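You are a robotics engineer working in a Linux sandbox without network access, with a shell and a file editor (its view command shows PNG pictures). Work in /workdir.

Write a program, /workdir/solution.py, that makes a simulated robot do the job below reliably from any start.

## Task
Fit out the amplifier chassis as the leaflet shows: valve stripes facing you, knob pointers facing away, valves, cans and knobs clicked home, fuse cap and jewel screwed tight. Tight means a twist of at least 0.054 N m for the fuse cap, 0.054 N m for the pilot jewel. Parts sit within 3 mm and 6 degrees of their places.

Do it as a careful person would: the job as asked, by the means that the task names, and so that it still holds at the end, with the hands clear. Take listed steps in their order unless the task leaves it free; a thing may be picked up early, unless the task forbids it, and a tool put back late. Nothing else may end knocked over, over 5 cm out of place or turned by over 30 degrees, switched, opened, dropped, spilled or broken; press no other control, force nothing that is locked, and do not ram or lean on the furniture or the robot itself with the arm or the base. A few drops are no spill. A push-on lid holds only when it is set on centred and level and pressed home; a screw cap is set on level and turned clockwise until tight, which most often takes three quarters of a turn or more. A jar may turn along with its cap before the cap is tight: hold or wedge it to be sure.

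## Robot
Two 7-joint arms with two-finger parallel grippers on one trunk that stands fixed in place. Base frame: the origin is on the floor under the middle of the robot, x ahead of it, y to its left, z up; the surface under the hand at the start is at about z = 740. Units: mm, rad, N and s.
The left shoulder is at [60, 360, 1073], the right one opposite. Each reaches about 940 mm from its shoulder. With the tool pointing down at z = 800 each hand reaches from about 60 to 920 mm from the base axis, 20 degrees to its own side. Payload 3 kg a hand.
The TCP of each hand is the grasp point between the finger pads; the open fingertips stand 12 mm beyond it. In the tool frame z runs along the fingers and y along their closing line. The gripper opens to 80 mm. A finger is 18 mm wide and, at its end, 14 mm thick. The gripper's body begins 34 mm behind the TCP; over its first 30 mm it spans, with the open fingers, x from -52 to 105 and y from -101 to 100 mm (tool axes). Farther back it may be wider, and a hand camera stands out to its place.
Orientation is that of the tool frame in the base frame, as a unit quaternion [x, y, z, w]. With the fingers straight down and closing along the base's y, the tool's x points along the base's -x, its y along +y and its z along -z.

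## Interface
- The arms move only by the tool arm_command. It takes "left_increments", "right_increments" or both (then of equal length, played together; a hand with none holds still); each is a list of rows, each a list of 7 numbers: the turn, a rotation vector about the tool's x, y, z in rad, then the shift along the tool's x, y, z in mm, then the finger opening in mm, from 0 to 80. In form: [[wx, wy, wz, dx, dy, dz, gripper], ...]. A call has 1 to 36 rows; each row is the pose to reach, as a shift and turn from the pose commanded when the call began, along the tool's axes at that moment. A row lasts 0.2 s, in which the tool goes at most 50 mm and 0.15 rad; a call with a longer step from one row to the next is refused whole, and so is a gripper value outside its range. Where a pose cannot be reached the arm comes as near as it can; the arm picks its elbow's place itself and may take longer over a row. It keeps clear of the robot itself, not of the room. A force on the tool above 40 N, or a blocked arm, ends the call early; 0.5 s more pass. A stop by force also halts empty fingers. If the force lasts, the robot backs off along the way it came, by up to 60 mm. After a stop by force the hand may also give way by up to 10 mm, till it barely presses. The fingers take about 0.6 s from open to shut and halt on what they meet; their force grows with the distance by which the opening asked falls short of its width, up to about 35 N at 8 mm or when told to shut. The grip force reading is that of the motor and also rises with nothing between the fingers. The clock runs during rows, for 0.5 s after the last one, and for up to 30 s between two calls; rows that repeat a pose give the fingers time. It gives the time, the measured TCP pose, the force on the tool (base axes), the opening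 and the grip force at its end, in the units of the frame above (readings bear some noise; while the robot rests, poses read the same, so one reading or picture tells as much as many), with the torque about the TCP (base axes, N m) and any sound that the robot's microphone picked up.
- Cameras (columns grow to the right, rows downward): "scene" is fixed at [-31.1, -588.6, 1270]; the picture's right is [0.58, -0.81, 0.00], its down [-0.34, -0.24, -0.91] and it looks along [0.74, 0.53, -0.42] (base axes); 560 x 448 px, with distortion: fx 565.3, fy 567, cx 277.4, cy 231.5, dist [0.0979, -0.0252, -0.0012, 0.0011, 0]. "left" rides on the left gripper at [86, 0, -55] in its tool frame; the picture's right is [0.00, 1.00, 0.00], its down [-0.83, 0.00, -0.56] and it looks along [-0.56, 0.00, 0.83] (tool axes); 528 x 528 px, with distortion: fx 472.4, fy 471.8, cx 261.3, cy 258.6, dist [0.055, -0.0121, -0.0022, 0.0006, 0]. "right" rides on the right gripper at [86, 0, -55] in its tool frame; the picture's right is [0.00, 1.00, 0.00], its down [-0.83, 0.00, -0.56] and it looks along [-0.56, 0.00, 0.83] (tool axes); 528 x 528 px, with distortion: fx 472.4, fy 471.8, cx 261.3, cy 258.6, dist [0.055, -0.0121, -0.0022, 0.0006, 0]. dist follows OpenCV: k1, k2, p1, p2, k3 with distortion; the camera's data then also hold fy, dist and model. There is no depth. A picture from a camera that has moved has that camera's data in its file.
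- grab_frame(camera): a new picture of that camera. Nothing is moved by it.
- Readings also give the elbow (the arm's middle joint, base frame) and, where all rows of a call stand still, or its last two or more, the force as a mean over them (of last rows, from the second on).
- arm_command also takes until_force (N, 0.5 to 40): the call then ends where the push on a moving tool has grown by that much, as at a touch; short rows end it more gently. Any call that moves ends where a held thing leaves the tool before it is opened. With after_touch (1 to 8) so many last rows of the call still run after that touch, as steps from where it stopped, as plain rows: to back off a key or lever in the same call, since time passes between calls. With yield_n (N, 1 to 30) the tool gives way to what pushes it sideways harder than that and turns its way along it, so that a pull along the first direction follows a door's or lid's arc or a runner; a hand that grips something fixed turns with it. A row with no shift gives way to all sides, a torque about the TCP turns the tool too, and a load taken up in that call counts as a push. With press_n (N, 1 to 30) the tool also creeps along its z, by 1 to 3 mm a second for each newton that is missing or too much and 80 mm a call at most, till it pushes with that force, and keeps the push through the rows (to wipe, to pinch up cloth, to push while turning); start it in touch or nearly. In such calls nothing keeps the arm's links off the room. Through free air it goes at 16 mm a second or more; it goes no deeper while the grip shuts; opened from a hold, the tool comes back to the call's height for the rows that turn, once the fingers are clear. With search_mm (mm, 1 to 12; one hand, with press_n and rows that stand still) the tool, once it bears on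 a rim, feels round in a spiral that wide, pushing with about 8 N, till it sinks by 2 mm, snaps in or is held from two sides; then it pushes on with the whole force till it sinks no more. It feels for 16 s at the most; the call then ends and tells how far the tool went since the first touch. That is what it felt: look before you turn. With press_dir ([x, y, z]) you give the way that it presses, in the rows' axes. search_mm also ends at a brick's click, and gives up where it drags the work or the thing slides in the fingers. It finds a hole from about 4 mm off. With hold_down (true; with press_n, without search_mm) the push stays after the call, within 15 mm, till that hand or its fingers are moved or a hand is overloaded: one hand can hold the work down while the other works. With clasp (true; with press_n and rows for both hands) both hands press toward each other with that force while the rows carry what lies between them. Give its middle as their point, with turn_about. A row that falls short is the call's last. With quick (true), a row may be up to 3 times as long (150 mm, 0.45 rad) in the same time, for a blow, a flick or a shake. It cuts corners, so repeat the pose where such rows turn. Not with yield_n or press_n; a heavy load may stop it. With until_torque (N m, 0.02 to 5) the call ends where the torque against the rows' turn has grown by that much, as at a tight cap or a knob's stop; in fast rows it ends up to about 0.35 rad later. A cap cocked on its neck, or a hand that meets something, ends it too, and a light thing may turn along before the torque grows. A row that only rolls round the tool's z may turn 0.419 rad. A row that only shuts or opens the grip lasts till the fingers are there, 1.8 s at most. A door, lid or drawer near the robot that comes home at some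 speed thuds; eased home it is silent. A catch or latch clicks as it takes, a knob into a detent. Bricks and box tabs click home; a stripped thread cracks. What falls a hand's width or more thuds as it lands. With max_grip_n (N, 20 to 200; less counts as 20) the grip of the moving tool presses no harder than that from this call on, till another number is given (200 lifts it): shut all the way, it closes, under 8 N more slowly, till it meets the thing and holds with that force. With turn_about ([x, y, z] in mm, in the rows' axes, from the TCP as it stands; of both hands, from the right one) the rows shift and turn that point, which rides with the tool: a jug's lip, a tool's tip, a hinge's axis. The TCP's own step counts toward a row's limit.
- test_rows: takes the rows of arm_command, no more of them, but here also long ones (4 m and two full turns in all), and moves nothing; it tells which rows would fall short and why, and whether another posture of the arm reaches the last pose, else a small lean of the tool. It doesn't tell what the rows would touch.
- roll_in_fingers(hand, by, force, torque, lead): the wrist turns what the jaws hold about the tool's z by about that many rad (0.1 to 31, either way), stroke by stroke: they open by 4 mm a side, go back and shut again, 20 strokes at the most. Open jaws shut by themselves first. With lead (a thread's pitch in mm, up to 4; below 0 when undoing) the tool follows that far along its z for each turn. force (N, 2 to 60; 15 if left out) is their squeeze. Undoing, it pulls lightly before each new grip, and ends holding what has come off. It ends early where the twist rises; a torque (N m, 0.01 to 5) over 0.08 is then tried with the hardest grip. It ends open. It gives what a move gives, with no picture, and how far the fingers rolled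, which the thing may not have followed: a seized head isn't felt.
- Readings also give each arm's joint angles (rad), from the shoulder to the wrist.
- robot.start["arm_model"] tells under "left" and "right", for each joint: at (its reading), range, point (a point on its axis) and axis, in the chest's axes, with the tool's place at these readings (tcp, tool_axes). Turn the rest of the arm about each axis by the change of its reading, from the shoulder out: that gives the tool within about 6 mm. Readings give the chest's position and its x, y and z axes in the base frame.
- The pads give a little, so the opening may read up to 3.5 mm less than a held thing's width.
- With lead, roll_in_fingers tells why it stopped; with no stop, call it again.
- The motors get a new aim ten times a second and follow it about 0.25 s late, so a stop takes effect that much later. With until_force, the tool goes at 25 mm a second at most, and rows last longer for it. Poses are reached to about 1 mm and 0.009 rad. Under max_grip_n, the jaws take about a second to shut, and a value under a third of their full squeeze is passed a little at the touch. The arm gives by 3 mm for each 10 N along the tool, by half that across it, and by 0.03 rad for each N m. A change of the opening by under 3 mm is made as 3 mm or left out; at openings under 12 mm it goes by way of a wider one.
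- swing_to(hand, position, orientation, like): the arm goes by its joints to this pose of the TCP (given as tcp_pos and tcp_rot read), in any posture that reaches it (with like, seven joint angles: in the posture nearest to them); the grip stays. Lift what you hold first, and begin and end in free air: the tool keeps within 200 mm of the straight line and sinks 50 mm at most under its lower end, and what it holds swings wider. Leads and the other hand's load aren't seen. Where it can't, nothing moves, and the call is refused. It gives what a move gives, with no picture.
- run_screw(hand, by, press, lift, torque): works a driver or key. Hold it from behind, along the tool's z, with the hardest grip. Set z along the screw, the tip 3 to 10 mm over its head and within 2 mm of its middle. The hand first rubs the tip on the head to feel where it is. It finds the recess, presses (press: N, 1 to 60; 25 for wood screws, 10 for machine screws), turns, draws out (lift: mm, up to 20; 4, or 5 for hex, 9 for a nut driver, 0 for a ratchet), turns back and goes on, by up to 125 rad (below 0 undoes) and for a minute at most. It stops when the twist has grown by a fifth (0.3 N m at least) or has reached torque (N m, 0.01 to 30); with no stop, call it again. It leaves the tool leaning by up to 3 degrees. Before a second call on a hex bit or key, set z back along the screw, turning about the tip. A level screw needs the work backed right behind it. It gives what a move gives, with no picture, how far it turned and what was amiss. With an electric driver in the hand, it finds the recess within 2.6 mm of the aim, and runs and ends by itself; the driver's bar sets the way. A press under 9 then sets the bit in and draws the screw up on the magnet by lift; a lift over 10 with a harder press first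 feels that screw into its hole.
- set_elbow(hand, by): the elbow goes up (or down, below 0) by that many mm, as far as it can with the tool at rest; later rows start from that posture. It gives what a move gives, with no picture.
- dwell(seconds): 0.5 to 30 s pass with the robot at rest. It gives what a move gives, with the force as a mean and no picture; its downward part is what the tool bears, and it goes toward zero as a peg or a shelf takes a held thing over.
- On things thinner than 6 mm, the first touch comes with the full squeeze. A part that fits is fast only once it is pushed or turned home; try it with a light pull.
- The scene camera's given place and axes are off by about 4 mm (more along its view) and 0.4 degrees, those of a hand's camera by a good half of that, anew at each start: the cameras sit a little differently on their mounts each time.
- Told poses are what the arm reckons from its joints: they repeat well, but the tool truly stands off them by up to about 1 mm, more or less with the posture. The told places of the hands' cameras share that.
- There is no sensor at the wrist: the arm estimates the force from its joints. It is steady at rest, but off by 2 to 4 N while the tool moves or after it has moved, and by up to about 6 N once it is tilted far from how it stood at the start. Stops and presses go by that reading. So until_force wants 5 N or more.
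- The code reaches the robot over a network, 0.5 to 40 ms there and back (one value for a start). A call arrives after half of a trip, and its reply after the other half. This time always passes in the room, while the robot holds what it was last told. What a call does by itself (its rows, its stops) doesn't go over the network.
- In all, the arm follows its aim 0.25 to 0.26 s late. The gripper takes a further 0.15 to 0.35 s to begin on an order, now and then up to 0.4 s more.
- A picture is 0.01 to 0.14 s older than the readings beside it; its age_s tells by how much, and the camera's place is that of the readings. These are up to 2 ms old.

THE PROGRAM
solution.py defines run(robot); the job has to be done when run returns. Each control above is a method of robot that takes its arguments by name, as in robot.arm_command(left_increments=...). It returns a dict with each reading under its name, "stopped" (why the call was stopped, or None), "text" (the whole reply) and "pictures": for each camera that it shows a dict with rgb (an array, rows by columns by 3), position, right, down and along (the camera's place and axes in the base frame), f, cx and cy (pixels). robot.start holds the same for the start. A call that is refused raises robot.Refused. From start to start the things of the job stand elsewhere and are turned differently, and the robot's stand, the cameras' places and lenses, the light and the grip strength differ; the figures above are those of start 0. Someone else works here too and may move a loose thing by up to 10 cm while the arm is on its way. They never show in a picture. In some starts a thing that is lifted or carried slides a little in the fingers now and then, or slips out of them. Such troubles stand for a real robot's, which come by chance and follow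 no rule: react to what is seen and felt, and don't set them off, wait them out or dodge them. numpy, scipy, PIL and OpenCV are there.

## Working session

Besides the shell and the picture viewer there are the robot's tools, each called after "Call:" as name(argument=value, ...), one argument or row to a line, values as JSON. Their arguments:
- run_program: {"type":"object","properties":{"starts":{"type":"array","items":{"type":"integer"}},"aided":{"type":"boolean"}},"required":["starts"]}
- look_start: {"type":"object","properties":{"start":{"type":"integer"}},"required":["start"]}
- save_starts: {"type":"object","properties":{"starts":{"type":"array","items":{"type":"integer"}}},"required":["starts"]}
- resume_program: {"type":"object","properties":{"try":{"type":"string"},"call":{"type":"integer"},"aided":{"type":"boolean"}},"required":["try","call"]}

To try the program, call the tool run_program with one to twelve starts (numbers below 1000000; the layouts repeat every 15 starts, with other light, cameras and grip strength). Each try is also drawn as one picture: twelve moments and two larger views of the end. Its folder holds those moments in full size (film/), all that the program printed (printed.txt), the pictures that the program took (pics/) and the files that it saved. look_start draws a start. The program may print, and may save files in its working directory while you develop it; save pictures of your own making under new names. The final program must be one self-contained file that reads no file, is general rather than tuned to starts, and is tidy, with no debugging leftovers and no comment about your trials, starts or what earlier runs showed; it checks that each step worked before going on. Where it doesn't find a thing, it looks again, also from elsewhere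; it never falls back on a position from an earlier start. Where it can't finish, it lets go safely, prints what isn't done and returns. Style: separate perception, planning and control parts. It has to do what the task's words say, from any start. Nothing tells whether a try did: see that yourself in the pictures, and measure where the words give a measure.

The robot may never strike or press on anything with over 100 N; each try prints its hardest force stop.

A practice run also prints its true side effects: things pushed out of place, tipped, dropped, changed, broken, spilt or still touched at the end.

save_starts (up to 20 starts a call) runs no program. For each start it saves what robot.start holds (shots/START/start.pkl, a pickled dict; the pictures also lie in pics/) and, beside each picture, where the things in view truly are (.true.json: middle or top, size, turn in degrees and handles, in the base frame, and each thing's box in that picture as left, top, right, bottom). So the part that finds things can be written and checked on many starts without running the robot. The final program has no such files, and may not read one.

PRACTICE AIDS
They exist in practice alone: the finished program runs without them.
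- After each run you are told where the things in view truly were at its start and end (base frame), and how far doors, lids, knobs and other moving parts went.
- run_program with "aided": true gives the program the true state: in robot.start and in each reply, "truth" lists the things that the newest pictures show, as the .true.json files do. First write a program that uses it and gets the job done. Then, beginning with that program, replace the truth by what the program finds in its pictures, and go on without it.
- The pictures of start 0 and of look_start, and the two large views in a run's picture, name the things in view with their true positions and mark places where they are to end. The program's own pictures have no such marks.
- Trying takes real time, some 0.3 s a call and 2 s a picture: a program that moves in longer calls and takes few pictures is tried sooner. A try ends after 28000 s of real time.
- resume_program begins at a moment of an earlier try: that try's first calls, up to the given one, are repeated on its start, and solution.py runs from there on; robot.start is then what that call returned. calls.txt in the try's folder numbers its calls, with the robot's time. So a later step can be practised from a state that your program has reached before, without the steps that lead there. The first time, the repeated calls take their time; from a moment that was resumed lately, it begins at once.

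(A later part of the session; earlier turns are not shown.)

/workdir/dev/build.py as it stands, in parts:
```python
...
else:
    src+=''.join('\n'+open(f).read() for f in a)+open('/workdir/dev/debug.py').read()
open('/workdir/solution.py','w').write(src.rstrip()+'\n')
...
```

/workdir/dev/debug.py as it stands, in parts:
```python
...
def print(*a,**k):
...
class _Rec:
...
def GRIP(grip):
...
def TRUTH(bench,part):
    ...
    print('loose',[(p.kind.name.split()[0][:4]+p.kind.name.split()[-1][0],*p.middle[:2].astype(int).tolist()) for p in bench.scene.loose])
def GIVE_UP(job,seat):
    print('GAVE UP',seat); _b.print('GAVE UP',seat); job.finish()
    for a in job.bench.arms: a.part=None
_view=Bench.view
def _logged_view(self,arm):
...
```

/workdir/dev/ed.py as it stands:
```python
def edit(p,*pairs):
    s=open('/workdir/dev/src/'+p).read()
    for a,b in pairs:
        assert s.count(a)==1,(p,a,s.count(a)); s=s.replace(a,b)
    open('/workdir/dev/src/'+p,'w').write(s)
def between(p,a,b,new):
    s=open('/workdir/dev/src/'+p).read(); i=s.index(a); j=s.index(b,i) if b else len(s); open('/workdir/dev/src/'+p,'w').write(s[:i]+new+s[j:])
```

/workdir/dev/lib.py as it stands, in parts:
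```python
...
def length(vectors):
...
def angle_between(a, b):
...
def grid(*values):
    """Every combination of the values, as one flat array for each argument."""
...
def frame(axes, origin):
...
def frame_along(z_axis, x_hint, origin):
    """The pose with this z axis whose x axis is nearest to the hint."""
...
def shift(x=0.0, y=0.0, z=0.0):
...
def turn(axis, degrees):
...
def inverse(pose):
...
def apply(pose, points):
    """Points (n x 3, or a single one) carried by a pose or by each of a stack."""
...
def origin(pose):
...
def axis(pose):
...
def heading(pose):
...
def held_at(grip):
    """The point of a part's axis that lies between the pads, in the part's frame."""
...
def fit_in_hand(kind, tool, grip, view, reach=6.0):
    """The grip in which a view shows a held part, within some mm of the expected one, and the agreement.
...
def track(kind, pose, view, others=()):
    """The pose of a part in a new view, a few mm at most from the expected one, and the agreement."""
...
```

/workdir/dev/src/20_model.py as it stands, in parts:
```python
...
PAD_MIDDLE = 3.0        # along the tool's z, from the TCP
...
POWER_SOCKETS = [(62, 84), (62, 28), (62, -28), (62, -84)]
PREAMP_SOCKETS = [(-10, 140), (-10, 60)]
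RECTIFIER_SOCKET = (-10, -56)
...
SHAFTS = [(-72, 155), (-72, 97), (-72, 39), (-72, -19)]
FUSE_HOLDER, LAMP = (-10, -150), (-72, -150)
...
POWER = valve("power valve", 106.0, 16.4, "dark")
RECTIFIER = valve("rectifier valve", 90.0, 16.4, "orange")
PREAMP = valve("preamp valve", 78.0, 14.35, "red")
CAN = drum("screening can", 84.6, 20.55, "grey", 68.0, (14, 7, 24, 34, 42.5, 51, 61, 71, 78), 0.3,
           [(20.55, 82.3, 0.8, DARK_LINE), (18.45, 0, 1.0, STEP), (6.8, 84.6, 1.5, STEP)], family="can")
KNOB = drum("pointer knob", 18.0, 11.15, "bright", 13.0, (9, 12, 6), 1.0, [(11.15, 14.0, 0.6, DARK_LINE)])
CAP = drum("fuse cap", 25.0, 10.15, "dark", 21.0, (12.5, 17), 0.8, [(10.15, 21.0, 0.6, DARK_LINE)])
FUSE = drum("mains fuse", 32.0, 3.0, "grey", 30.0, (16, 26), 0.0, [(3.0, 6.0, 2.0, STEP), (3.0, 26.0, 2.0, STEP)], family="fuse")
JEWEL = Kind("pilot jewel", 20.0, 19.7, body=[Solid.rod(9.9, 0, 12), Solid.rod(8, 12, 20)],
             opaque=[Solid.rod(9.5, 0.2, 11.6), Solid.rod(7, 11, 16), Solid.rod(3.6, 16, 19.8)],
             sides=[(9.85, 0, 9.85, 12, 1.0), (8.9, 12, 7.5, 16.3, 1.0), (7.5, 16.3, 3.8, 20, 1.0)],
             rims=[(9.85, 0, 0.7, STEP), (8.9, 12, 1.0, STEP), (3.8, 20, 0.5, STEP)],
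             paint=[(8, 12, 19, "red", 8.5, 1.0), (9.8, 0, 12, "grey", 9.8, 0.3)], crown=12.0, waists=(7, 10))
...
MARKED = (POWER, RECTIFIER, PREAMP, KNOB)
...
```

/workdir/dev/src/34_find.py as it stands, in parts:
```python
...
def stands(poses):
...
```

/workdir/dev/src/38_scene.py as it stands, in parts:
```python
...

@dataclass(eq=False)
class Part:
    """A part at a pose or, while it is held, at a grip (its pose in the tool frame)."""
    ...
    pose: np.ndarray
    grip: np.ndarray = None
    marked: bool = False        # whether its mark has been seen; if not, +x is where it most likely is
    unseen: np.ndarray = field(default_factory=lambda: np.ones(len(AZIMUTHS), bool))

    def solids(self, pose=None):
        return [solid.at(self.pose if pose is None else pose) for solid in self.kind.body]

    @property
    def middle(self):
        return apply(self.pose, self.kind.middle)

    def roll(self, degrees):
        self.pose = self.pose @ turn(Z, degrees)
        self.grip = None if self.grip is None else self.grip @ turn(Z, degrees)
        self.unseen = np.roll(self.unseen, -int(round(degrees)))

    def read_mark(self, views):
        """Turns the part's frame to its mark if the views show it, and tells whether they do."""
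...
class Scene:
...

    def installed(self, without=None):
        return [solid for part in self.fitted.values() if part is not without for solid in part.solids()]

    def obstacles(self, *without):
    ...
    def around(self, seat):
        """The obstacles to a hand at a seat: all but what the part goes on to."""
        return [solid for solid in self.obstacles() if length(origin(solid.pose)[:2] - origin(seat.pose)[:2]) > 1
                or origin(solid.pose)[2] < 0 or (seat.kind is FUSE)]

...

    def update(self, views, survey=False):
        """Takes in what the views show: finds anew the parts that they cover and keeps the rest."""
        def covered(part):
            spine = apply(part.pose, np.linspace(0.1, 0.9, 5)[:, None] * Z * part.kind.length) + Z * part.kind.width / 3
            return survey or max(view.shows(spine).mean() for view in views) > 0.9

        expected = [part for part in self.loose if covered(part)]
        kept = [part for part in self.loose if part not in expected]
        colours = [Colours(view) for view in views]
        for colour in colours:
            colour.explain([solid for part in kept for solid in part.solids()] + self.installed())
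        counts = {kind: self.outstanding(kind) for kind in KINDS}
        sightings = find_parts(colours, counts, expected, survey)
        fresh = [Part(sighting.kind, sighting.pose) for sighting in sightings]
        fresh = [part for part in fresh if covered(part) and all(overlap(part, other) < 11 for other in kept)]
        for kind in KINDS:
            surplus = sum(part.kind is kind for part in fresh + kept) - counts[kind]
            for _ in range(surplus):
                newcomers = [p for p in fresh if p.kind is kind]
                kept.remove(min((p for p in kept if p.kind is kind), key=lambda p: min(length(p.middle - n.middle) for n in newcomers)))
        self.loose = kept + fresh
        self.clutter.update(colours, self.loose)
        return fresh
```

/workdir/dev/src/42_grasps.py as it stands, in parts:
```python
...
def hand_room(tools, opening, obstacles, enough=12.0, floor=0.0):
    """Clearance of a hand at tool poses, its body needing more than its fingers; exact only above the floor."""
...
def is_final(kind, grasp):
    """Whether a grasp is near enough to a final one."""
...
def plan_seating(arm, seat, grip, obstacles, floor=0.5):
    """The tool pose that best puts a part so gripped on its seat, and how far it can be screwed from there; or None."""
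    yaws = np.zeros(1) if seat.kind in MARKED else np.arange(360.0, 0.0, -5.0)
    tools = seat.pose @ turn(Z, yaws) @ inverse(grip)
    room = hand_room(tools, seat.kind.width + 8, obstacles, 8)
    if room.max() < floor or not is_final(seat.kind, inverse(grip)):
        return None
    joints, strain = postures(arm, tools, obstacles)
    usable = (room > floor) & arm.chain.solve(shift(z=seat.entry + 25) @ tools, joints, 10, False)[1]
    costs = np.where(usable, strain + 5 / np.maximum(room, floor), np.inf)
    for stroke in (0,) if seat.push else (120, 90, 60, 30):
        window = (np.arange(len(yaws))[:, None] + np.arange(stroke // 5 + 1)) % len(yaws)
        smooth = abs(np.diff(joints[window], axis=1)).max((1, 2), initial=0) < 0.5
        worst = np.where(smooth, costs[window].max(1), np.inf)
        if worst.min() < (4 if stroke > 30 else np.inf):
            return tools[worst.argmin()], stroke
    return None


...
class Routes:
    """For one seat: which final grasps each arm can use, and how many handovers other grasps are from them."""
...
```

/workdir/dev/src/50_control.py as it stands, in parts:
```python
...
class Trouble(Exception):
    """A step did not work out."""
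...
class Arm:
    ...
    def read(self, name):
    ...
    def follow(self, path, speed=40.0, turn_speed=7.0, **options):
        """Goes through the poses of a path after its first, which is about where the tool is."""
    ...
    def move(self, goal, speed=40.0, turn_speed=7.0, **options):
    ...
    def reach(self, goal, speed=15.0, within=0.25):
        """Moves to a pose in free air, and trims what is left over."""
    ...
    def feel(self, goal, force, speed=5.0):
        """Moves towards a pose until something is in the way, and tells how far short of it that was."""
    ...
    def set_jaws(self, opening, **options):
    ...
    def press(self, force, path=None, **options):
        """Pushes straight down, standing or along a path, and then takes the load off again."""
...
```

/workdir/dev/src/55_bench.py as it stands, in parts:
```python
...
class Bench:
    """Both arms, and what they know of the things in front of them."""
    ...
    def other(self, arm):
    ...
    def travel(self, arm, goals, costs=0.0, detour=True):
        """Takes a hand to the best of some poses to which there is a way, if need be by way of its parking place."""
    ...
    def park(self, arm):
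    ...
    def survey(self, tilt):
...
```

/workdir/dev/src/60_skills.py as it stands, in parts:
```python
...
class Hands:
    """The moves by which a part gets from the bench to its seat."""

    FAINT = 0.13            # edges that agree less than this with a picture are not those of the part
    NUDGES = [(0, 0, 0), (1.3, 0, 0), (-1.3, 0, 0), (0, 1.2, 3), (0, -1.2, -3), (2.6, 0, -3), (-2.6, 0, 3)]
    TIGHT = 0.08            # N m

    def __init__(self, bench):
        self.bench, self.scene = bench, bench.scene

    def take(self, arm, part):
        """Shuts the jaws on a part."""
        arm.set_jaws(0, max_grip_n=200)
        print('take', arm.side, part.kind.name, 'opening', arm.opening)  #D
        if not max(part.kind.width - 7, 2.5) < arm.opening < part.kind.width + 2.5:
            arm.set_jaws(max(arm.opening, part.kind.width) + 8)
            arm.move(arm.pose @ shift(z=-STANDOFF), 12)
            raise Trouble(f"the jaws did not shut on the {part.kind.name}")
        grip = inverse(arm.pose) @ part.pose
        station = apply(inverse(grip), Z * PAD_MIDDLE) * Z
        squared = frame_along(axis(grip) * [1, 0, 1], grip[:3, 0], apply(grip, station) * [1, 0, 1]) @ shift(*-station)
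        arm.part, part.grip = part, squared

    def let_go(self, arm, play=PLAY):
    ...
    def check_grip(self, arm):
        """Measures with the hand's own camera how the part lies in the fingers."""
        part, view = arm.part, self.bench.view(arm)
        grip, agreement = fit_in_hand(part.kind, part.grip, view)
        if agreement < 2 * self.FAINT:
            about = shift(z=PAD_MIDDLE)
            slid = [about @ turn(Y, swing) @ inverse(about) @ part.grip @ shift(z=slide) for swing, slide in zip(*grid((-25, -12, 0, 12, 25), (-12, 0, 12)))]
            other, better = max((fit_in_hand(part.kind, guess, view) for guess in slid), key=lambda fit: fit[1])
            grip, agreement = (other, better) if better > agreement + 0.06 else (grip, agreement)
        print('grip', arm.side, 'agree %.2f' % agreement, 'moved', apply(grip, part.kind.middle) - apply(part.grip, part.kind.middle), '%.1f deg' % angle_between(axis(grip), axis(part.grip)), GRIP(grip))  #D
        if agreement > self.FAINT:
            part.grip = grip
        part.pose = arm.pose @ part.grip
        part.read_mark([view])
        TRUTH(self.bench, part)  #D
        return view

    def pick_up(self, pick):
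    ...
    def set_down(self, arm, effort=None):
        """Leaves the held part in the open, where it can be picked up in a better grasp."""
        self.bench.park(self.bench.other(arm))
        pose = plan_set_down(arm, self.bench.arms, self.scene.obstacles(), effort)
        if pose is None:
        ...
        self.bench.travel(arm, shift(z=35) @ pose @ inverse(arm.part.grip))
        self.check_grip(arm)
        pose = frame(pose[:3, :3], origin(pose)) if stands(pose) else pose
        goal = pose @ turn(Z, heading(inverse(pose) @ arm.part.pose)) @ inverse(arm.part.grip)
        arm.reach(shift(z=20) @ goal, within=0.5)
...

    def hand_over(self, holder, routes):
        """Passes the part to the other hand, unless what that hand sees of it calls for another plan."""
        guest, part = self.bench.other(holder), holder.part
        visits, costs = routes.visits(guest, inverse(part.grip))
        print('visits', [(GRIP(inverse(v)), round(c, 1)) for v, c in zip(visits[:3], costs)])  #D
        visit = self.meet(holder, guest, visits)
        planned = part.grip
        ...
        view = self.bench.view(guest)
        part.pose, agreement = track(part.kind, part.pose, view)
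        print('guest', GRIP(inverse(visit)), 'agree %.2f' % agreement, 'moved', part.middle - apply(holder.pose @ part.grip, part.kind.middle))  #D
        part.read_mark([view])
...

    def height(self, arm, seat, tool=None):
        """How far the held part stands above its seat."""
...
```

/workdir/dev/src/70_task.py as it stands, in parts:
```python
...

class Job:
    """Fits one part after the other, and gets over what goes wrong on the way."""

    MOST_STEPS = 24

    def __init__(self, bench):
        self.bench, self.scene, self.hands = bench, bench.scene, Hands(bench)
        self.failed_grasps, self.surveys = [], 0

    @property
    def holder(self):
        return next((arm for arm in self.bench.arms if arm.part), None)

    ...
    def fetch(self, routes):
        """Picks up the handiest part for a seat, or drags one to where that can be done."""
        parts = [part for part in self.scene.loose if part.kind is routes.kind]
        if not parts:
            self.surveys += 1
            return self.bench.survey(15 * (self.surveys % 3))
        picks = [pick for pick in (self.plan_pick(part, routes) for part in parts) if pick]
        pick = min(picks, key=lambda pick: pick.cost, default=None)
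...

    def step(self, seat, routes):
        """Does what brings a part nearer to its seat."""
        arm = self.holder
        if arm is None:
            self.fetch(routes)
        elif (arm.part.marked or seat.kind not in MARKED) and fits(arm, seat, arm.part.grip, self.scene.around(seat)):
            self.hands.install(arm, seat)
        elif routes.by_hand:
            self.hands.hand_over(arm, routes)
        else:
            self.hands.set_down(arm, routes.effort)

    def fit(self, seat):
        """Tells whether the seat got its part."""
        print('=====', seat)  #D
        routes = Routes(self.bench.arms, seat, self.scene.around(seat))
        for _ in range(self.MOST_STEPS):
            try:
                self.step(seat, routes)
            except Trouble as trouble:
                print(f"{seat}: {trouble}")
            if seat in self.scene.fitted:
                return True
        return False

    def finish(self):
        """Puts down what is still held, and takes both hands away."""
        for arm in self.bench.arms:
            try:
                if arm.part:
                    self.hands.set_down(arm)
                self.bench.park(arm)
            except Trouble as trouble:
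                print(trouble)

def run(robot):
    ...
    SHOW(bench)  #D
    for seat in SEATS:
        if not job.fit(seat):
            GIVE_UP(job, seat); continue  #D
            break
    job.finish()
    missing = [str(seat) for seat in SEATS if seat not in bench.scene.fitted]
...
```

```bash
cd /workdir/dev && python3 - <<'E'
from ed import *
between('20_model.py','@dataclass(eq=False)\nclass Seat',None,'''CLICKED, DROPPED, SCREWED = "clicked", "dropped", "screwed"


@dataclass(eq=False)
class Seat:
    """Where a part is to end, and how it gets home."""
    kind: Kind
    pose: np.ndarray
    fastening: str
    entry: float        # how far above its end the part first meets the chassis
    catch: float        # how far above its end it comes to rest, at most, once it has found its way in
    play: float         # how far off centre it still finds its way in

    def __str__(self):
        return f"{self.kind.name} at ({origin(self.pose)[0]:.0f}, {origin(self.pose)[1]:.0f})"


FACING_USER = turn(Z, 180)
THREAD_PITCH = 1.5
VALVES = [(POWER, POWER_SOCKETS), (RECTIFIER, [RECTIFIER_SOCKET]), (PREAMP, PREAMP_SOCKETS)]
SEATS = ([Seat(kind, shift(x, y) @ FACING_USER, CLICKED, 14, 12.3, 1.3) for kind, sockets in VALVES for x, y in sockets]
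         + [Seat(CAN, shift(x, y), CLICKED, 78, 12, 1.3) for x, y in PREAMP_SOCKETS]
         + [Seat(FUSE, shift(*FUSE_HOLDER, -1), DROPPED, 19, 10, 0.7), Seat(JEWEL, shift(*LAMP, 3), SCREWED, 13, 6, 1.2),
            Seat(CAP, shift(*FUSE_HOLDER, 10.5), SCREWED, 21, 6, 1.2)]
         + [Seat(KNOB, shift(x, y, 1), CLICKED, 13, 10, 1.2) for x, y in SHAFTS])
''')
edit('42_grasps.py',("for stroke in (0,) if seat.push else (120, 90, 60, 30):","for stroke in (120, 90, 60, 30) if seat.fastening == SCREWED else (0,):"))
edit('38_scene.py',('''        return [solid for solid in self.obstacles() if length(origin(solid.pose)[:2] - origin(seat.pose)[:2]) > 1
                or origin(solid.pose)[2] < 0 or (seat.kind is FUSE)]''','''        return [solid for solid in self.obstacles() if length(origin(solid.pose)[:2] - origin(seat.pose)[:2]) > 1]'''),
('''    def installed(self, without=None):
        return [solid for part in self.fitted.values() if part is not without for solid in part.solids()]''','''    def installed(self):
        return [solid for part in self.fitted.values() for solid in part.solids()]'''),
('''    def update(self, views''','''    def missing(self):
        """How many parts are neither fitted nor known to lie somewhere."""
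        return len(SEATS) - len(self.fitted) - len(self.loose)

    def update(self, views'''))
edit('60_skills.py',('''    NUDGES = [(0, 0, 0), (1.3, 0, 0), (-1.3, 0, 0), (0, 1.2, 3), (0, -1.2, -3), (2.6, 0, -3), (-2.6, 0, 3)]
    TIGHT = 0.08            # N m
''',''),
("part.kind.width + 2.5:","part.kind.width + 1.5:"),
("        station = apply(inverse(grip), Z * PAD_MIDDLE) * Z\n","        station = held_at(grip)\n"),
("fit_in_hand(part.kind, part.grip, view)","fit_in_hand(part.kind, arm.pose, part.grip, view)"),
('''zip(*grid((-25, -12, 0, 12, 25), (-12, 0, 12)))]''','''zip(*grid((-22, 0, 22), (-14, 0, 14)))]'''),
("(fit_in_hand(part.kind, guess, view) for","(fit_in_hand(part.kind, arm.pose, guess, view, 8) for"),
('''        part.read_mark([view])
        TRUTH(self.bench, part)  #D
        return view
''','''        part.read_mark([view])
        TRUTH(self.bench, part)  #D
'''),
('''        pose = frame(pose[:3, :3], origin(pose)) if stands(pose) else pose
''',''),
('''    def hand_over(self, holder, routes):
        """Passes the part to the other hand, unless what that hand sees of it calls for another plan."""
        guest, part = self.bench.other(holder), holder.part
        visits, costs = routes.visits(guest, inverse(part.grip))
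        print('visits', [(GRIP(inverse(v)), round(c, 1)) for v, c in zip(visits[:3], costs)])  #D
''','''    def hand_over(self, holder, visits):
        """Passes the part to the other hand, unless what that hand sees of it calls for another plan."""
        guest, part = self.bench.other(holder), holder.part
        print('visits', [GRIP(inverse(v)) for v in visits[:3]])  #D
'''),
('''        part.pose, agreement = track(part.kind, part.pose, view)
''','''        grip, agreement = fit_in_hand(part.kind, holder.pose, part.grip, view)
        if agreement > self.FAINT:
            part.pose = holder.pose @ grip
'''))
between('60_skills.py','    def height(',None,'''
class Fitter:
    """The moves by which a held part is made fast in its seat."""

    NUDGES = [(0, 0), (1, 0), (-1, 0), (0, 1), (0, -1), (2, 0), (-2, 0)]    # in units of the seat's play, x towards the camera
    PUSH = 26               # N
    SCREW_GRIP = 26         # N; at this the fingers slip long before a thread strips
    TIGHT = 0.08            # N m

    def __init__(self, hands):
        self.hands, self.bench, self.scene, self.redone = hands, hands.bench, hands.scene, set()

    @staticmethod
    def height(arm, seat):
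        """How far the held part stands above its seat."""
        return origin(arm.pose @ arm.part.grip)[2] - origin(seat.pose)[2]

    def lift_out(self, arm, seat):
        arm.move(shift(z=seat.entry + 12 - self.height(arm, seat)) @ arm.pose, 5)

    def aim(self, arm, seat):
        """Measures the grip anew above a seat, and returns the tool pose that puts the part on it."""
        self.hands.check_grip(arm)
        part = arm.part
        goal = seat.pose @ turn(Z, 0 if seat.kind in MARKED else heading(part.pose)) @ inverse(part.grip)
        room = hand_room(goal[None], seat.kind.width + 6, self.scene.around(seat), floor=-1)[0]
        if room < -1 or not is_final(seat.kind, inverse(part.grip)) or (seat.kind in MARKED and not part.marked):
            raise Trouble(f"the {seat.kind.name} has slid in the fingers")
        return goal

    def enter(self, arm, seat):
        """Lowers the part until it rests in its seat, trying a little to each side if it does not go in."""
        for attempt, nudge_by in enumerate(self.NUDGES):
            goal = self.aim(arm, seat)
            goal = shift(*apply(turn(Z, heading(goal)), seat.play * np.array([*nudge_by, 0]))) @ goal
            arm.reach(shift(z=seat.entry + 4) @ goal, 6)
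            arm.feel(shift(z=-1.5) @ goal, 7, 3)
            print('touch at %.1f' % self.height(arm, seat), 'nudge', nudge_by, arm.force)  #D
            if seat.kind is FUSE and attempt > 2 and self.height(arm, seat) > seat.catch:
                arm.press(8, search_mm=2)
            if self.height(arm, seat) < seat.catch:
                return
            self.lift_out(arm, seat)
        raise Trouble(f"the {seat} does not go in")

    def push_home(self, arm, seat):
        """Presses the part until it clicks.  If it sticks, it is rocked about its axis and pressed in a fresh grip."""
        arm.sounds.clear()
        about = shift(*origin(seat.pose))
        for rock in (0, 2.5, 5):
            if rock:
                arm.press(14, about @ turn(Z, rock * np.sin(np.linspace(0, 2 * np.pi, 17))) @ inverse(about) @ arm.pose)
                arm.set_jaws(seat.kind.width + 4)
                arm.set_jaws(0)
            arm.press(30 if rock else self.PUSH)
            print('pressed', rock, 'to %.1f' % self.height(arm, seat), arm.sounds, arm.force)  #D
            if any("snap" in sound or "click" in sound for sound in arm.sounds):
                return
        self.lift_out(arm, seat)
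        raise Trouble(f"the {seat} did not click")

    def screw_home(self, arm, seat, stroke):
        """Turns the part clockwise, stroke by stroke, until it has twice held against the fingers' twist."""
        about = frame_along(Z, X, origin(arm.pose @ arm.part.grip))
        start, angles, held = inverse(about) @ arm.pose, np.linspace(0, -stroke, stroke // 6 + 1), 0
        for turned in range(0, 1200, stroke):
            sunk = np.minimum((turned - angles) / 360, 2) * THREAD_PITCH
            arm.follow(about @ turn(Z, angles) @ shift(z=-sunk) @ start, turn_speed=7.5, max_grip_n=self.SCREW_GRIP)
            twist = arm.read("wrist_torque")[2]
            op = arm.opening  #D
            arm.set_jaws(seat.kind.width + 8)
            twist -= arm.read("wrist_torque")[2]
            print('stroke', turned + stroke, 'twist %.3f' % twist, op, arm.force, arm.sounds)  #D
            held = held + 1 if twist > self.TIGHT else 0
            if held >= 2 and turned >= 720:
                return
            arm.follow(about @ turn(Z, angles[::-1]) @ shift(z=-sunk[-1]) @ start, turn_speed=7.5)
            arm.set_jaws(0)
        return  #D
        self.lift_out(arm, seat)
        raise Trouble(f"the {seat} does not get tight")

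    def sits_right(self, arm, seat):
        """Whether the hand's camera shows the part in its seat, upright and turned as it should be."""
        view = self.bench.view(arm)
        pose, agreement = track(seat.kind, seat.pose, view, self.scene.installed())
        part = Part(seat.kind, pose)
        part.read_mark([view])
        off = inverse(seat.pose) @ part.pose
        print('SEATED', seat, 'agree %.2f' % agreement, 'off', origin(off), 'tilt %.1f yaw %.1f' % (angle_between(axis(off), Z), heading(off)))  #D
        TRUTH(self.bench, part)  #D
        return agreement > 0.2 and origin(off)[2] < 2.5 and (not part.marked or abs(heading(off)) < 4.5)

    def install(self, arm, seat, tool, stroke):
        """Puts the held part on its seat, makes it fast, and checks it; one that sits badly is taken off again."""
        self.bench.park(self.bench.other(arm))
        self.bench.travel(arm, shift(z=seat.entry + 12) @ tool)
        self.enter(arm, seat)
        if seat.fastening == CLICKED:
            self.push_home(arm, seat)
        elif seat.fastening == SCREWED:
            self.screw_home(arm, seat, stroke)
        part, seated = self.hands.let_go(arm, 8), arm.pose
        arm.follow(shift(z=np.array([0, 20, 50])) @ seated, np.array([6, 15]))
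        if not self.sits_right(arm, seat):
            if seat.fastening != SCREWED and seat not in self.redone:
                self.redone.add(seat)
                arm.feel(seated, 9)
                self.hands.take(arm, part)
                self.lift_out(arm, seat)
                raise Trouble(f"the {seat} did not sit right")
            print(f"The {seat} could not be seen to sit right.")
        self.scene.fitted[seat] = Part(seat.kind, seat.pose)
''')
edit('60_skills.py',('"""The moves by which a part gets from the bench to its seat."""','"""The moves by which a part is picked up, shifted, passed on and put down."""'))
between('70_task.py','class Job','    @property','''class Job:
    """Fits one part after the other, and gets over what goes wrong on the way."""

    MOST_STEPS = 36

    def __init__(self, bench):
        self.bench, self.scene, self.hands = bench, bench.scene, Hands(bench)
        self.fitter, self.failed_grasps = Fitter(self.hands), []
        self.surveys, self.unfound = 0, 0
        self.setbacks = 0       # steps that have failed in the present grip

''')
between('70_task.py','''        if not parts:
            self.surveys''','''        picks = [''','''        if not parts or self.scene.missing() > self.unfound:
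            self.surveys += 1
            self.bench.survey(15 * (self.surveys % 3))
            self.unfound = self.scene.missing()
            return
''')
between('70_task.py','    def step(','    def finish','''    def step(self, seat, routes):
        """Does what brings a part nearer to its seat; a grip that keeps failing is given up."""
        arm = self.holder
        if arm is None:
            return self.fetch(routes)
        if self.setbacks < 2 and (arm.part.marked or seat.kind not in MARKED):
            seating = plan_seating(arm, seat, arm.part.grip, self.scene.around(seat))
            if seating:
                return self.fitter.install(arm, seat, *seating)
        if self.setbacks < 4 and routes.by_hand:
            visits = routes.visits(self.bench.other(arm), inverse(arm.part.grip))[0]
            if len(visits):
                return self.hands.hand_over(arm, visits)
        self.hands.set_down(arm, routes.effort)

    def fit(self, seat):
        """Tells whether the seat got its part."""
        print('=====', seat)  #D
        routes = Routes(self.bench.arms, seat, self.scene.around(seat))
        for _ in range(self.MOST_STEPS):
            holder = self.holder
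            try:
                self.step(seat, routes)
            except Trouble as trouble:
                print(f"{seat}: {trouble}")
                self.setbacks += 1
            if self.holder is None or self.holder is not holder:
                self.setbacks = 0
            if seat in self.scene.fitted:
                return True
            if OVERTIME(): return False  #D
        return False

''')
edit('70_task.py',("self.surveys, self.unfound = 0, 0","self.surveys, self.unfound = 0, self.scene.missing()"),
("    for seat in SEATS:\n        if not job.fit(seat):\n            GIVE_UP(job, seat); continue  #D\n","    for seat in SEATS:\n        if SKIP(seat): continue  #D\n        if not job.fit(seat):\n            GIVE_UP(job, seat)  #D\n"))
s=open('debug.py').read()
a=s.index('def GIVE_UP'); b=s.index('_view=Bench.view')
s=s[:a]+'''def GIVE_UP(job,seat): print('GAVE UP',seat); _b.print('GAVE UP',seat)
LIMIT=2000; ONLY=None
def OVERTIME(): return _Rec.clock>LIMIT
def SKIP(seat): return ONLY is not None and SEATS.index(seat) not in ONLY
'''+s[b:]
open('debug.py','w').write(s)
E
python3 build.py; python3 names.py
```

```text
2447 lines
unused local half in fingers
unused local steps in fingers
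unused local spots in response
unused local pins in find_chassis
unused local mount in misfit
unused local placed in misfit
unused local flank in measure
unused local middle in measure
unused local points in measure_mat_tone
unused local wanted in find_parts
unused local depth in update
unused local squarely in read_mark
unused local covered in update
unused local point in plan_looks
unused local tried in __init__
unused local free in free_drags
unused local distance in inspect
unused local about in check_grip
unused local cam in GRIP
```

```bash
cd /workdir/dev; wc -l src/*.py; cat src/00_head.py src/10_geometry.py src/20_model.py
```

```text
    18 src/00_head.py
   163 src/10_geometry.py
   165 src/20_model.py
   169 src/30_view.py
   189 src/32_fit.py
   292 src/34_find.py
   112 src/36_marks.py
    97 src/38_scene.py
   242 src/40_planning.py
   193 src/42_grasps.py
   113 src/44_moves.py
   109 src/50_control.py
   146 src/55_bench.py
   264 src/60_skills.py
   114 src/70_task.py
  2386 total
"""Fits out the valve amplifier chassis in the order of its leaflet.

The hand cameras are calibrated on the chassis, the loose parts are found by
fitting their shapes to the pictures, and each part is brought into a grip from
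above (by passing it from hand to hand, or by standing it up) before it is
pressed or screwed home.  Lengths are in mm, angles in degrees unless they are
joint angles, and a pose is a 4 x 4 matrix; most functions also take stacks.
"""
import itertools
from dataclasses import dataclass, field
from functools import cache, cached_property

import cv2
import numpy as np
from scipy import ndimage
from scipy.optimize import least_squares
from scipy.spatial.transform import Rotation


# =============================================================================
# Geometry
# =============================================================================

X, Y, Z = np.eye(3)


def length(vectors):
    return np.linalg.norm(vectors, axis=-1)


def unit(vectors):
    vectors = np.asarray(vectors, float)
    return vectors / np.maximum(length(vectors), 1e-9)[..., None]


def wrap(degrees):
    return (degrees + 180) % 360 - 180


def angle_between(a, b):
    return np.degrees(np.arccos(np.clip(np.sum(unit(a) * unit(b), -1), -1, 1)))


def grid(*values):
    """Every combination of the values, as one flat array for each argument."""
    return [g.ravel().astype(float) for g in np.meshgrid(*values, indexing="ij")]


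def rotation(vectors):
    """Rotation matrices of rotation vectors (rad)."""
    vectors = np.array(vectors, float)
    return Rotation.from_rotvec(vectors.reshape(-1, 3)).as_matrix().reshape(vectors.shape + (3,))


def rotation_vector(poses):
    """Rotation vectors (rad) of poses or rotation matrices."""
    matrices = np.array(poses[..., :3, :3])
    return Rotation.from_matrix(matrices.reshape(-1, 3, 3)).as_rotvec().reshape(matrices.shape[:-1])


def frame(axes, origin):
    axes, origin = np.asarray(axes, float), np.asarray(origin, float)
    pose = np.zeros(np.broadcast_shapes(axes.shape[:-2], origin.shape[:-1]) + (4, 4))
    pose[..., :3, :3], pose[..., :3, 3], pose[..., 3, 3] = axes, origin, 1
    return pose


def frame_along(z_axis, x_hint, origin):
    """The pose with this z axis whose x axis is nearest to the hint."""
    z_axis, x_hint = np.broadcast_arrays(unit(z_axis), x_hint)
    y_axis = unit(np.cross(z_axis, x_hint + np.array([1e-6, 2e-6, 0])))
    return frame(np.stack([np.cross(y_axis, z_axis), y_axis, z_axis], -1), origin)


def shift(x=0.0, y=0.0, z=0.0):
    return frame(np.eye(3), np.stack(np.broadcast_arrays(x, y, z), -1))


def turn(axis, degrees):
    return frame(rotation(np.radians(degrees)[..., None] * axis), np.zeros(3))


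def nudge(six):
    """The pose of a shift (first three numbers) and a turn (last three, degrees)."""
    six = np.asarray(six, float)
    return frame(rotation(np.radians(six[..., 3:])), six[..., :3])


def inverse(pose):
    axes = np.swapaxes(pose[..., :3, :3], -1, -2)
    return frame(axes, -(axes @ pose[..., :3, 3:])[..., 0])


def apply(pose, points):
    """Points (n x 3, or a single one) carried by a pose or by each of a stack."""
    points = np.asarray(points)
    if points.ndim == 1:
        return pose[..., :3, :3] @ points + pose[..., :3, 3]
    return points @ np.swapaxes(pose[..., :3, :3], -1, -2) + pose[..., None, :3, 3]


def origin(pose):
    return pose[..., :3, 3]


def axis(pose):
    return pose[..., :3, 2]


def heading(pose):
    return np.degrees(np.arctan2(pose[..., 1, 0], pose[..., 0, 0]))


def gap(a, b):
    """How far two poses lie apart: distance and angle."""
    step = inverse(a) @ b
    return length(origin(step)), np.degrees(length(rotation_vector(step)))


def blend(a, b, fractions):
    """Poses on the straight way from a to b."""
    step, fractions = inverse(a) @ b, np.asarray(fractions)[..., None]
    return a @ frame(rotation(fractions * rotation_vector(step)), fractions * origin(step))


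class Solid:
    """A box, or a cylinder along its z axis, given by the pose of its middle and its half sizes."""

    def __init__(self, pose, half, cylinder=False):
        self.pose, self.half, self.cylinder = pose, np.array(half, float), cylinder
        self.back = inverse(pose)

    @classmethod
    def box(cls, low, high):
        low, high = np.array(low, float), np.array(high, float)
        return cls(shift(*(low + high) / 2), abs(high - low) / 2)

    @classmethod
    def rod(cls, radius, bottom, top, x=0.0, y=0.0):
        return cls(shift(x, y, (bottom + top) / 2), (radius, radius, (top - bottom) / 2), True)

    def at(self, pose):
        return Solid(pose @ self.pose, self.half, self.cylinder)

    def distance(self, points):
        """Signed distance of points from the surface."""
        local = abs(points @ self.back[:3, :3].T + self.back[:3, 3])
        if self.cylinder:
            over = [np.hypot(local[..., 0], local[..., 1]) - self.half[0], local[..., 2] - self.half[2]]
        else:
            over = [local[..., i] - self.half[i] for i in range(3)]
        return np.sqrt(sum(np.maximum(o, 0) ** 2 for o in over)) + np.minimum(np.maximum.reduce(over), 0)

    def blocks(self, eye, points):
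        """Which points the solid hides from an eye."""
        start = apply(self.back, eye)
        way = points @ self.back[:3, :3].T + self.back[:3, 3] - start + 1e-9
        enter, leave = np.zeros(way.shape[:-1]), np.ones(way.shape[:-1])
        for i in (2,) if self.cylinder else (0, 1, 2):
            a, b = (-self.half[i] - start[i]) / way[..., i], (self.half[i] - start[i]) / way[..., i]
            enter, leave = np.maximum(enter, np.minimum(a, b)), np.minimum(leave, np.maximum(a, b))
        if self.cylinder:
            square = np.sum(way[..., :2] ** 2, -1)
            middle = -(way[..., :2] @ start[:2]) / square
            root = np.sqrt(np.maximum(middle ** 2 - (start[:2] @ start[:2] - self.half[0] ** 2) / square, 0))
            enter, leave = np.maximum(enter, middle - root), np.minimum(leave, middle + root)
        return enter < leave

    def surface(self, spacing):
        """Points spread over the surface."""
        ticks = [np.linspace(-h, h, int(np.ceil(2 * h / spacing)) + 1) for h in self.half]
        if self.cylinder:
            count = max(int(2 * np.pi * self.half[0] / spacing), 8)
            angles, heights = grid(np.arange(count) * 2 * np.pi / count, ticks[2])
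            points = np.c_[self.half[0] * np.cos(angles), self.half[0] * np.sin(angles), heights]
            points = np.r_[points, [Z * self.half[2], -Z * self.half[2]]]
        else:
            points = np.stack(grid(*ticks), -1)
            points = points[np.any(abs(points) > self.half - 1e-6, axis=1)]
        return apply(self.pose, points)


# =============================================================================
# The hand, the chassis and the parts
# =============================================================================

PAD_MIDDLE = 3.0        # along the tool's z, from the TCP
WIDE_OPEN = 80.0
FLIP = turn(X, 180)
CAMERA = frame_along((-0.562, 0, 0.827), Y, (86, 0, -55))
HAND_BODY = [
    Solid.box((-20, -102, -105), (20, 102, -34)),
    Solid.box((-52, -16, -76), (-30, 16, -40)),
    Solid(shift(93, 0, -63) @ turn(Y, -34), (13, 13, 13)),
    Solid(shift(53, 0, -79) @ turn(Y, -23), (32, 5, 5)),
    Solid.box((-24, -96, -150), (24, 96, -105)),
    Solid.rod(45, -260, -112),
]
HAND_POINTS = np.concatenate([s.surface(12 if i < 4 else 30) for i, s in enumerate(HAND_BODY)])


def fingers(opening):
    """The solids of both fingers, in the tool frame."""
    half = opening / 2
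    steps = ((9, 0, 15, -7, 12), (10, 8, 21, -17, -7), (11, 6, 27, -34, -17))
    return [Solid.box((-x, side * (half + inner), top), (x, side * (half + outer), tip))
            for side in (-1, 1) for x, inner, outer, top, tip in steps]


# The chassis frame has its origin in the middle of the deck; x points away from the user, y to the left.
MAT_LEVEL, TABLE_LEVEL = -53.0, -65.0
TABLE_HEIGHT = 740.0
SOCKET_TOP, DECK_PRINT = 14.0, -1.2
POWER_SOCKETS = [(62, 84), (62, 28), (62, -28), (62, -84)]
PREAMP_SOCKETS = [(-10, 140), (-10, 60)]
RECTIFIER_SOCKET = (-10, -56)
SOCKETS = POWER_SOCKETS + PREAMP_SOCKETS + [RECTIFIER_SOCKET]
SHAFTS = [(-72, 155), (-72, 97), (-72, 39), (-72, -19)]
FUSE_HOLDER, LAMP = (-10, -150), (-72, -150)
RINGS = [(114, 255), (42, 255), (-30, 255), (-102, 255), (42, 327), (-30, 327), (-102, 327)]
FUSE_STAND = (31, -245)
TABLE_EDGE = -203.0
TABLE = Solid.box((TABLE_EDGE, -1500, -110), (600, 1500, TABLE_LEVEL))
MAT = Solid.box((-172, -380, TABLE_LEVEL), (358, 380, MAT_LEVEL))
CHASSIS = [Solid.box((-102, -195, MAT_LEVEL), (98, 195, DECK_PRINT))] + [
    Solid.box((x0, side * y0, 0), (x1, side * y1, top))
    for side in (-1, 1) for x0, x1, y0, y1, top in ((46, 77, 123, 187, 65), (32, 92, 130, 180, 58))]
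LEAFLET = Solid(shift(156, 0, MAT_LEVEL) @ turn(Y, 27) @ shift(40, 0, 150), (40, 209, 152))
STANDS = [Solid.rod(17.5, MAT_LEVEL, -37, *ring) for ring in RINGS] + [Solid.rod(8, MAT_LEVEL, -41, *FUSE_STAND)]
FITTINGS = ([Solid.rod(17, 0, SOCKET_TOP, *socket) for socket in SOCKETS]
            + [Solid.rod(3, 0, 14, *shaft) for shaft in SHAFTS]
            + [Solid.rod(10, 0, 18, *FUSE_HOLDER), Solid.rod(10, 0, 16, *LAMP)])
FIXTURES = [TABLE, MAT, LEAFLET, *CHASSIS, *STANDS, *FITTINGS]
SUPPORTS = [TABLE, MAT, CHASSIS[0]]


def ground_level(points):
    """The height of the table, the mat or the deck under some points."""
    levels = [np.where(np.all(abs(points - origin(s.pose))[..., :2] < s.half[:2], -1), origin(s.pose)[2] + s.half[2], TABLE_LEVEL)
              for s in SUPPORTS]
    return np.max(levels, 0)


@dataclass(eq=False)
class Kind:
    """The shape of a part: turned round its z axis, with its bottom at the origin and its mark on +x."""
    name: str
    length: float
    width: float
    body: list          # solids that it takes up
    opaque: list        # solids that hide its own edges
    sides: list         # (radius, height, radius, height, weight) of the lines of its outline
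    rims: list          # (radius, height, weight, style) of its circular edges
    paint: list         # (radius, lowest, highest, colour, radius of the outline, weight) of its coloured bands
    crown: float        # the height at which it is held from above
    waists: tuple       # the heights at which it may be held from the side
    family: str = "small"

    def __post_init__(self):
        self.points = np.concatenate([solid.surface(6) for solid in self.body])
        self.middle = Z * self.length / 2
        self.profile = np.array([(s.half[0], origin(s.pose)[2] + height) for s in self.body
                                 for height in np.linspace(-s.half[2], s.half[2], int(s.half[2] / 2.5) + 2)])

    def lowest_line(self, poses):
        """Points along the underside of the part."""
        down = unit(axis(poses) * axis(poses)[..., 2:] - Z)
        return (origin(poses)[..., None, :] + self.profile[:, 1:] * axis(poses)[..., None, :]
                + self.profile[:, :1] * down[..., None, :])


STEP, BRIGHT_LINE, DARK_LINE = 0, 1, -1
BASE_RADIUS, BASE_BOTTOM, BASE_TOP = 15.82, 14.9, 33.6


def valve(name, size, glass, colour):
    shoulder, mica = size - 11.1, glass - 1.8
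    return Kind(
        name, size, 2 * max(glass, BASE_RADIUS),
        body=[Solid.rod(10, 0, BASE_BOTTOM), Solid.rod(BASE_RADIUS, BASE_BOTTOM, BASE_TOP),
              Solid.rod(glass, BASE_TOP, size - 6), Solid.rod(glass - 5, size - 6, size)],
        opaque=[Solid.rod(BASE_RADIUS - 0.4, BASE_BOTTOM + 0.3, BASE_TOP - 0.3), Solid.rod(7, 45, size - 17),
                Solid.rod(mica - 1, 45.5, 46.5), Solid.rod(mica - 1, size - 18, size - 17), Solid.rod(8, 3, BASE_BOTTOM),
                Solid.rod(glass - 2, shoulder + 0.5, size - 5), Solid.rod(glass - 0.4, shoulder + 0.2, shoulder + 1)],
        sides=[(BASE_RADIUS, BASE_BOTTOM, BASE_RADIUS, BASE_TOP, 2.0), (glass, 40, glass, shoulder, 0.4),
               (glass - 0.2, shoulder, glass - 3.4, size - 4.5, 0.4), (glass - 3.4, size - 4.5, 6, size - 1, 0.4)],
        rims=[(BASE_RADIUS, BASE_BOTTOM, 1.5, STEP), (BASE_RADIUS, BASE_TOP, 0.8, STEP), (glass, shoulder, 0.8, STEP),
              (mica, 46.5, 0.8, BRIGHT_LINE), (mica, size - 17.3, 0.8, BRIGHT_LINE)],
        paint=[(BASE_RADIUS, BASE_BOTTOM, BASE_TOP, colour, BASE_RADIUS, 2.0), (glass - 3, 46, size - 3, "grey", glass, 1.0),
               (6, 2, 11, "grey", 10, 0.0)],
        crown=size - (19 if size > 80 else 15), waists=(24, 18, 31, *np.arange(38.0, size - 10, 7)), family="valve")


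def drum(name, size, radius, colour, crown, waists, chamfer=0.0, rims=(), family="small"):
    top = size - chamfer
    return Kind(name, size, 2 * radius, body=[Solid.rod(radius, 0, size)],
                opaque=[Solid.rod(radius - 0.3, 0.2, top - 0.2), Solid.rod(radius - chamfer - 0.3, 0.2, size - 0.2)],
                sides=[(radius, 0, radius, top, 1.0)],
                rims=[(radius, 0, 1.0, STEP), (radius - 0.7 * chamfer, size, 1.0, STEP), *rims],
                paint=[(radius, 0, size, colour, radius, 1.0)], crown=crown, waists=waists, family=family)


POWER = valve("power valve", 106.0, 16.4, "dark")
RECTIFIER = valve("rectifier valve", 90.0, 16.4, "orange")
PREAMP = valve("preamp valve", 78.0, 14.35, "red")
CAN = drum("screening can", 84.6, 20.55, "grey", 68.0, (14, 7, 24, 34, 42.5, 51, 61, 71, 78), 0.3,
           [(20.55, 82.3, 0.8, DARK_LINE), (18.45, 0, 1.0, STEP), (6.8, 84.6, 1.5, STEP)], family="can")
KNOB = drum("pointer knob", 18.0, 11.15, "bright", 13.0, (9, 12, 6), 1.0, [(11.15, 14.0, 0.6, DARK_LINE)])
CAP = drum("fuse cap", 25.0, 10.15, "dark", 21.0, (12.5, 17), 0.8, [(10.15, 21.0, 0.6, DARK_LINE)])
FUSE = drum("mains fuse", 32.0, 3.0, "grey", 30.0, (16, 26), 0.0, [(3.0, 6.0, 2.0, STEP), (3.0, 26.0, 2.0, STEP)], family="fuse")
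JEWEL = Kind("pilot jewel", 20.0, 19.7, body=[Solid.rod(9.9, 0, 12), Solid.rod(8, 12, 20)],
             opaque=[Solid.rod(9.5, 0.2, 11.6), Solid.rod(7, 11, 16), Solid.rod(3.6, 16, 19.8)],
             sides=[(9.85, 0, 9.85, 12, 1.0), (8.9, 12, 7.5, 16.3, 1.0), (7.5, 16.3, 3.8, 20, 1.0)],
             rims=[(9.85, 0, 0.7, STEP), (8.9, 12, 1.0, STEP), (3.8, 20, 0.5, STEP)],
             paint=[(8, 12, 19, "red", 8.5, 1.0), (9.8, 0, 12, "grey", 9.8, 0.3)], crown=12.0, waists=(7, 10))
KINDS = [POWER, RECTIFIER, PREAMP, CAN, FUSE, JEWEL, CAP, KNOB]


MARKED = (POWER, RECTIFIER, PREAMP, KNOB)


CLICKED, DROPPED, SCREWED = "clicked", "dropped", "screwed"


@dataclass(eq=False)
class Seat:
    """Where a part is to end, and how it gets home."""
    kind: Kind
    pose: np.ndarray
    fastening: str
    entry: float        # how far above its end the part first meets the chassis
    catch: float        # how far above its end it comes to rest, at most, once it has found its way in
    play: float         # how far off centre it still finds its way in

    def __str__(self):
        return f"{self.kind.name} at ({origin(self.pose)[0]:.0f}, {origin(self.pose)[1]:.0f})"


FACING_USER = turn(Z, 180)
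THREAD_PITCH = 1.5
VALVES = [(POWER, POWER_SOCKETS), (RECTIFIER, [RECTIFIER_SOCKET]), (PREAMP, PREAMP_SOCKETS)]
SEATS = ([Seat(kind, shift(x, y) @ FACING_USER, CLICKED, 14, 12.3, 1.3) for kind, sockets in VALVES for x, y in sockets]
         + [Seat(CAN, shift(x, y), CLICKED, 78, 12, 1.3) for x, y in PREAMP_SOCKETS]
         + [Seat(FUSE, shift(*FUSE_HOLDER, -1), DROPPED, 19, 10, 0.7), Seat(JEWEL, shift(*LAMP, 3), SCREWED, 13, 6, 1.2),
            Seat(CAP, shift(*FUSE_HOLDER, 10.5), SCREWED, 21, 6, 1.2)]
         + [Seat(KNOB, shift(x, y, 1), CLICKED, 13, 10, 1.2) for x, y in SHAFTS])
```

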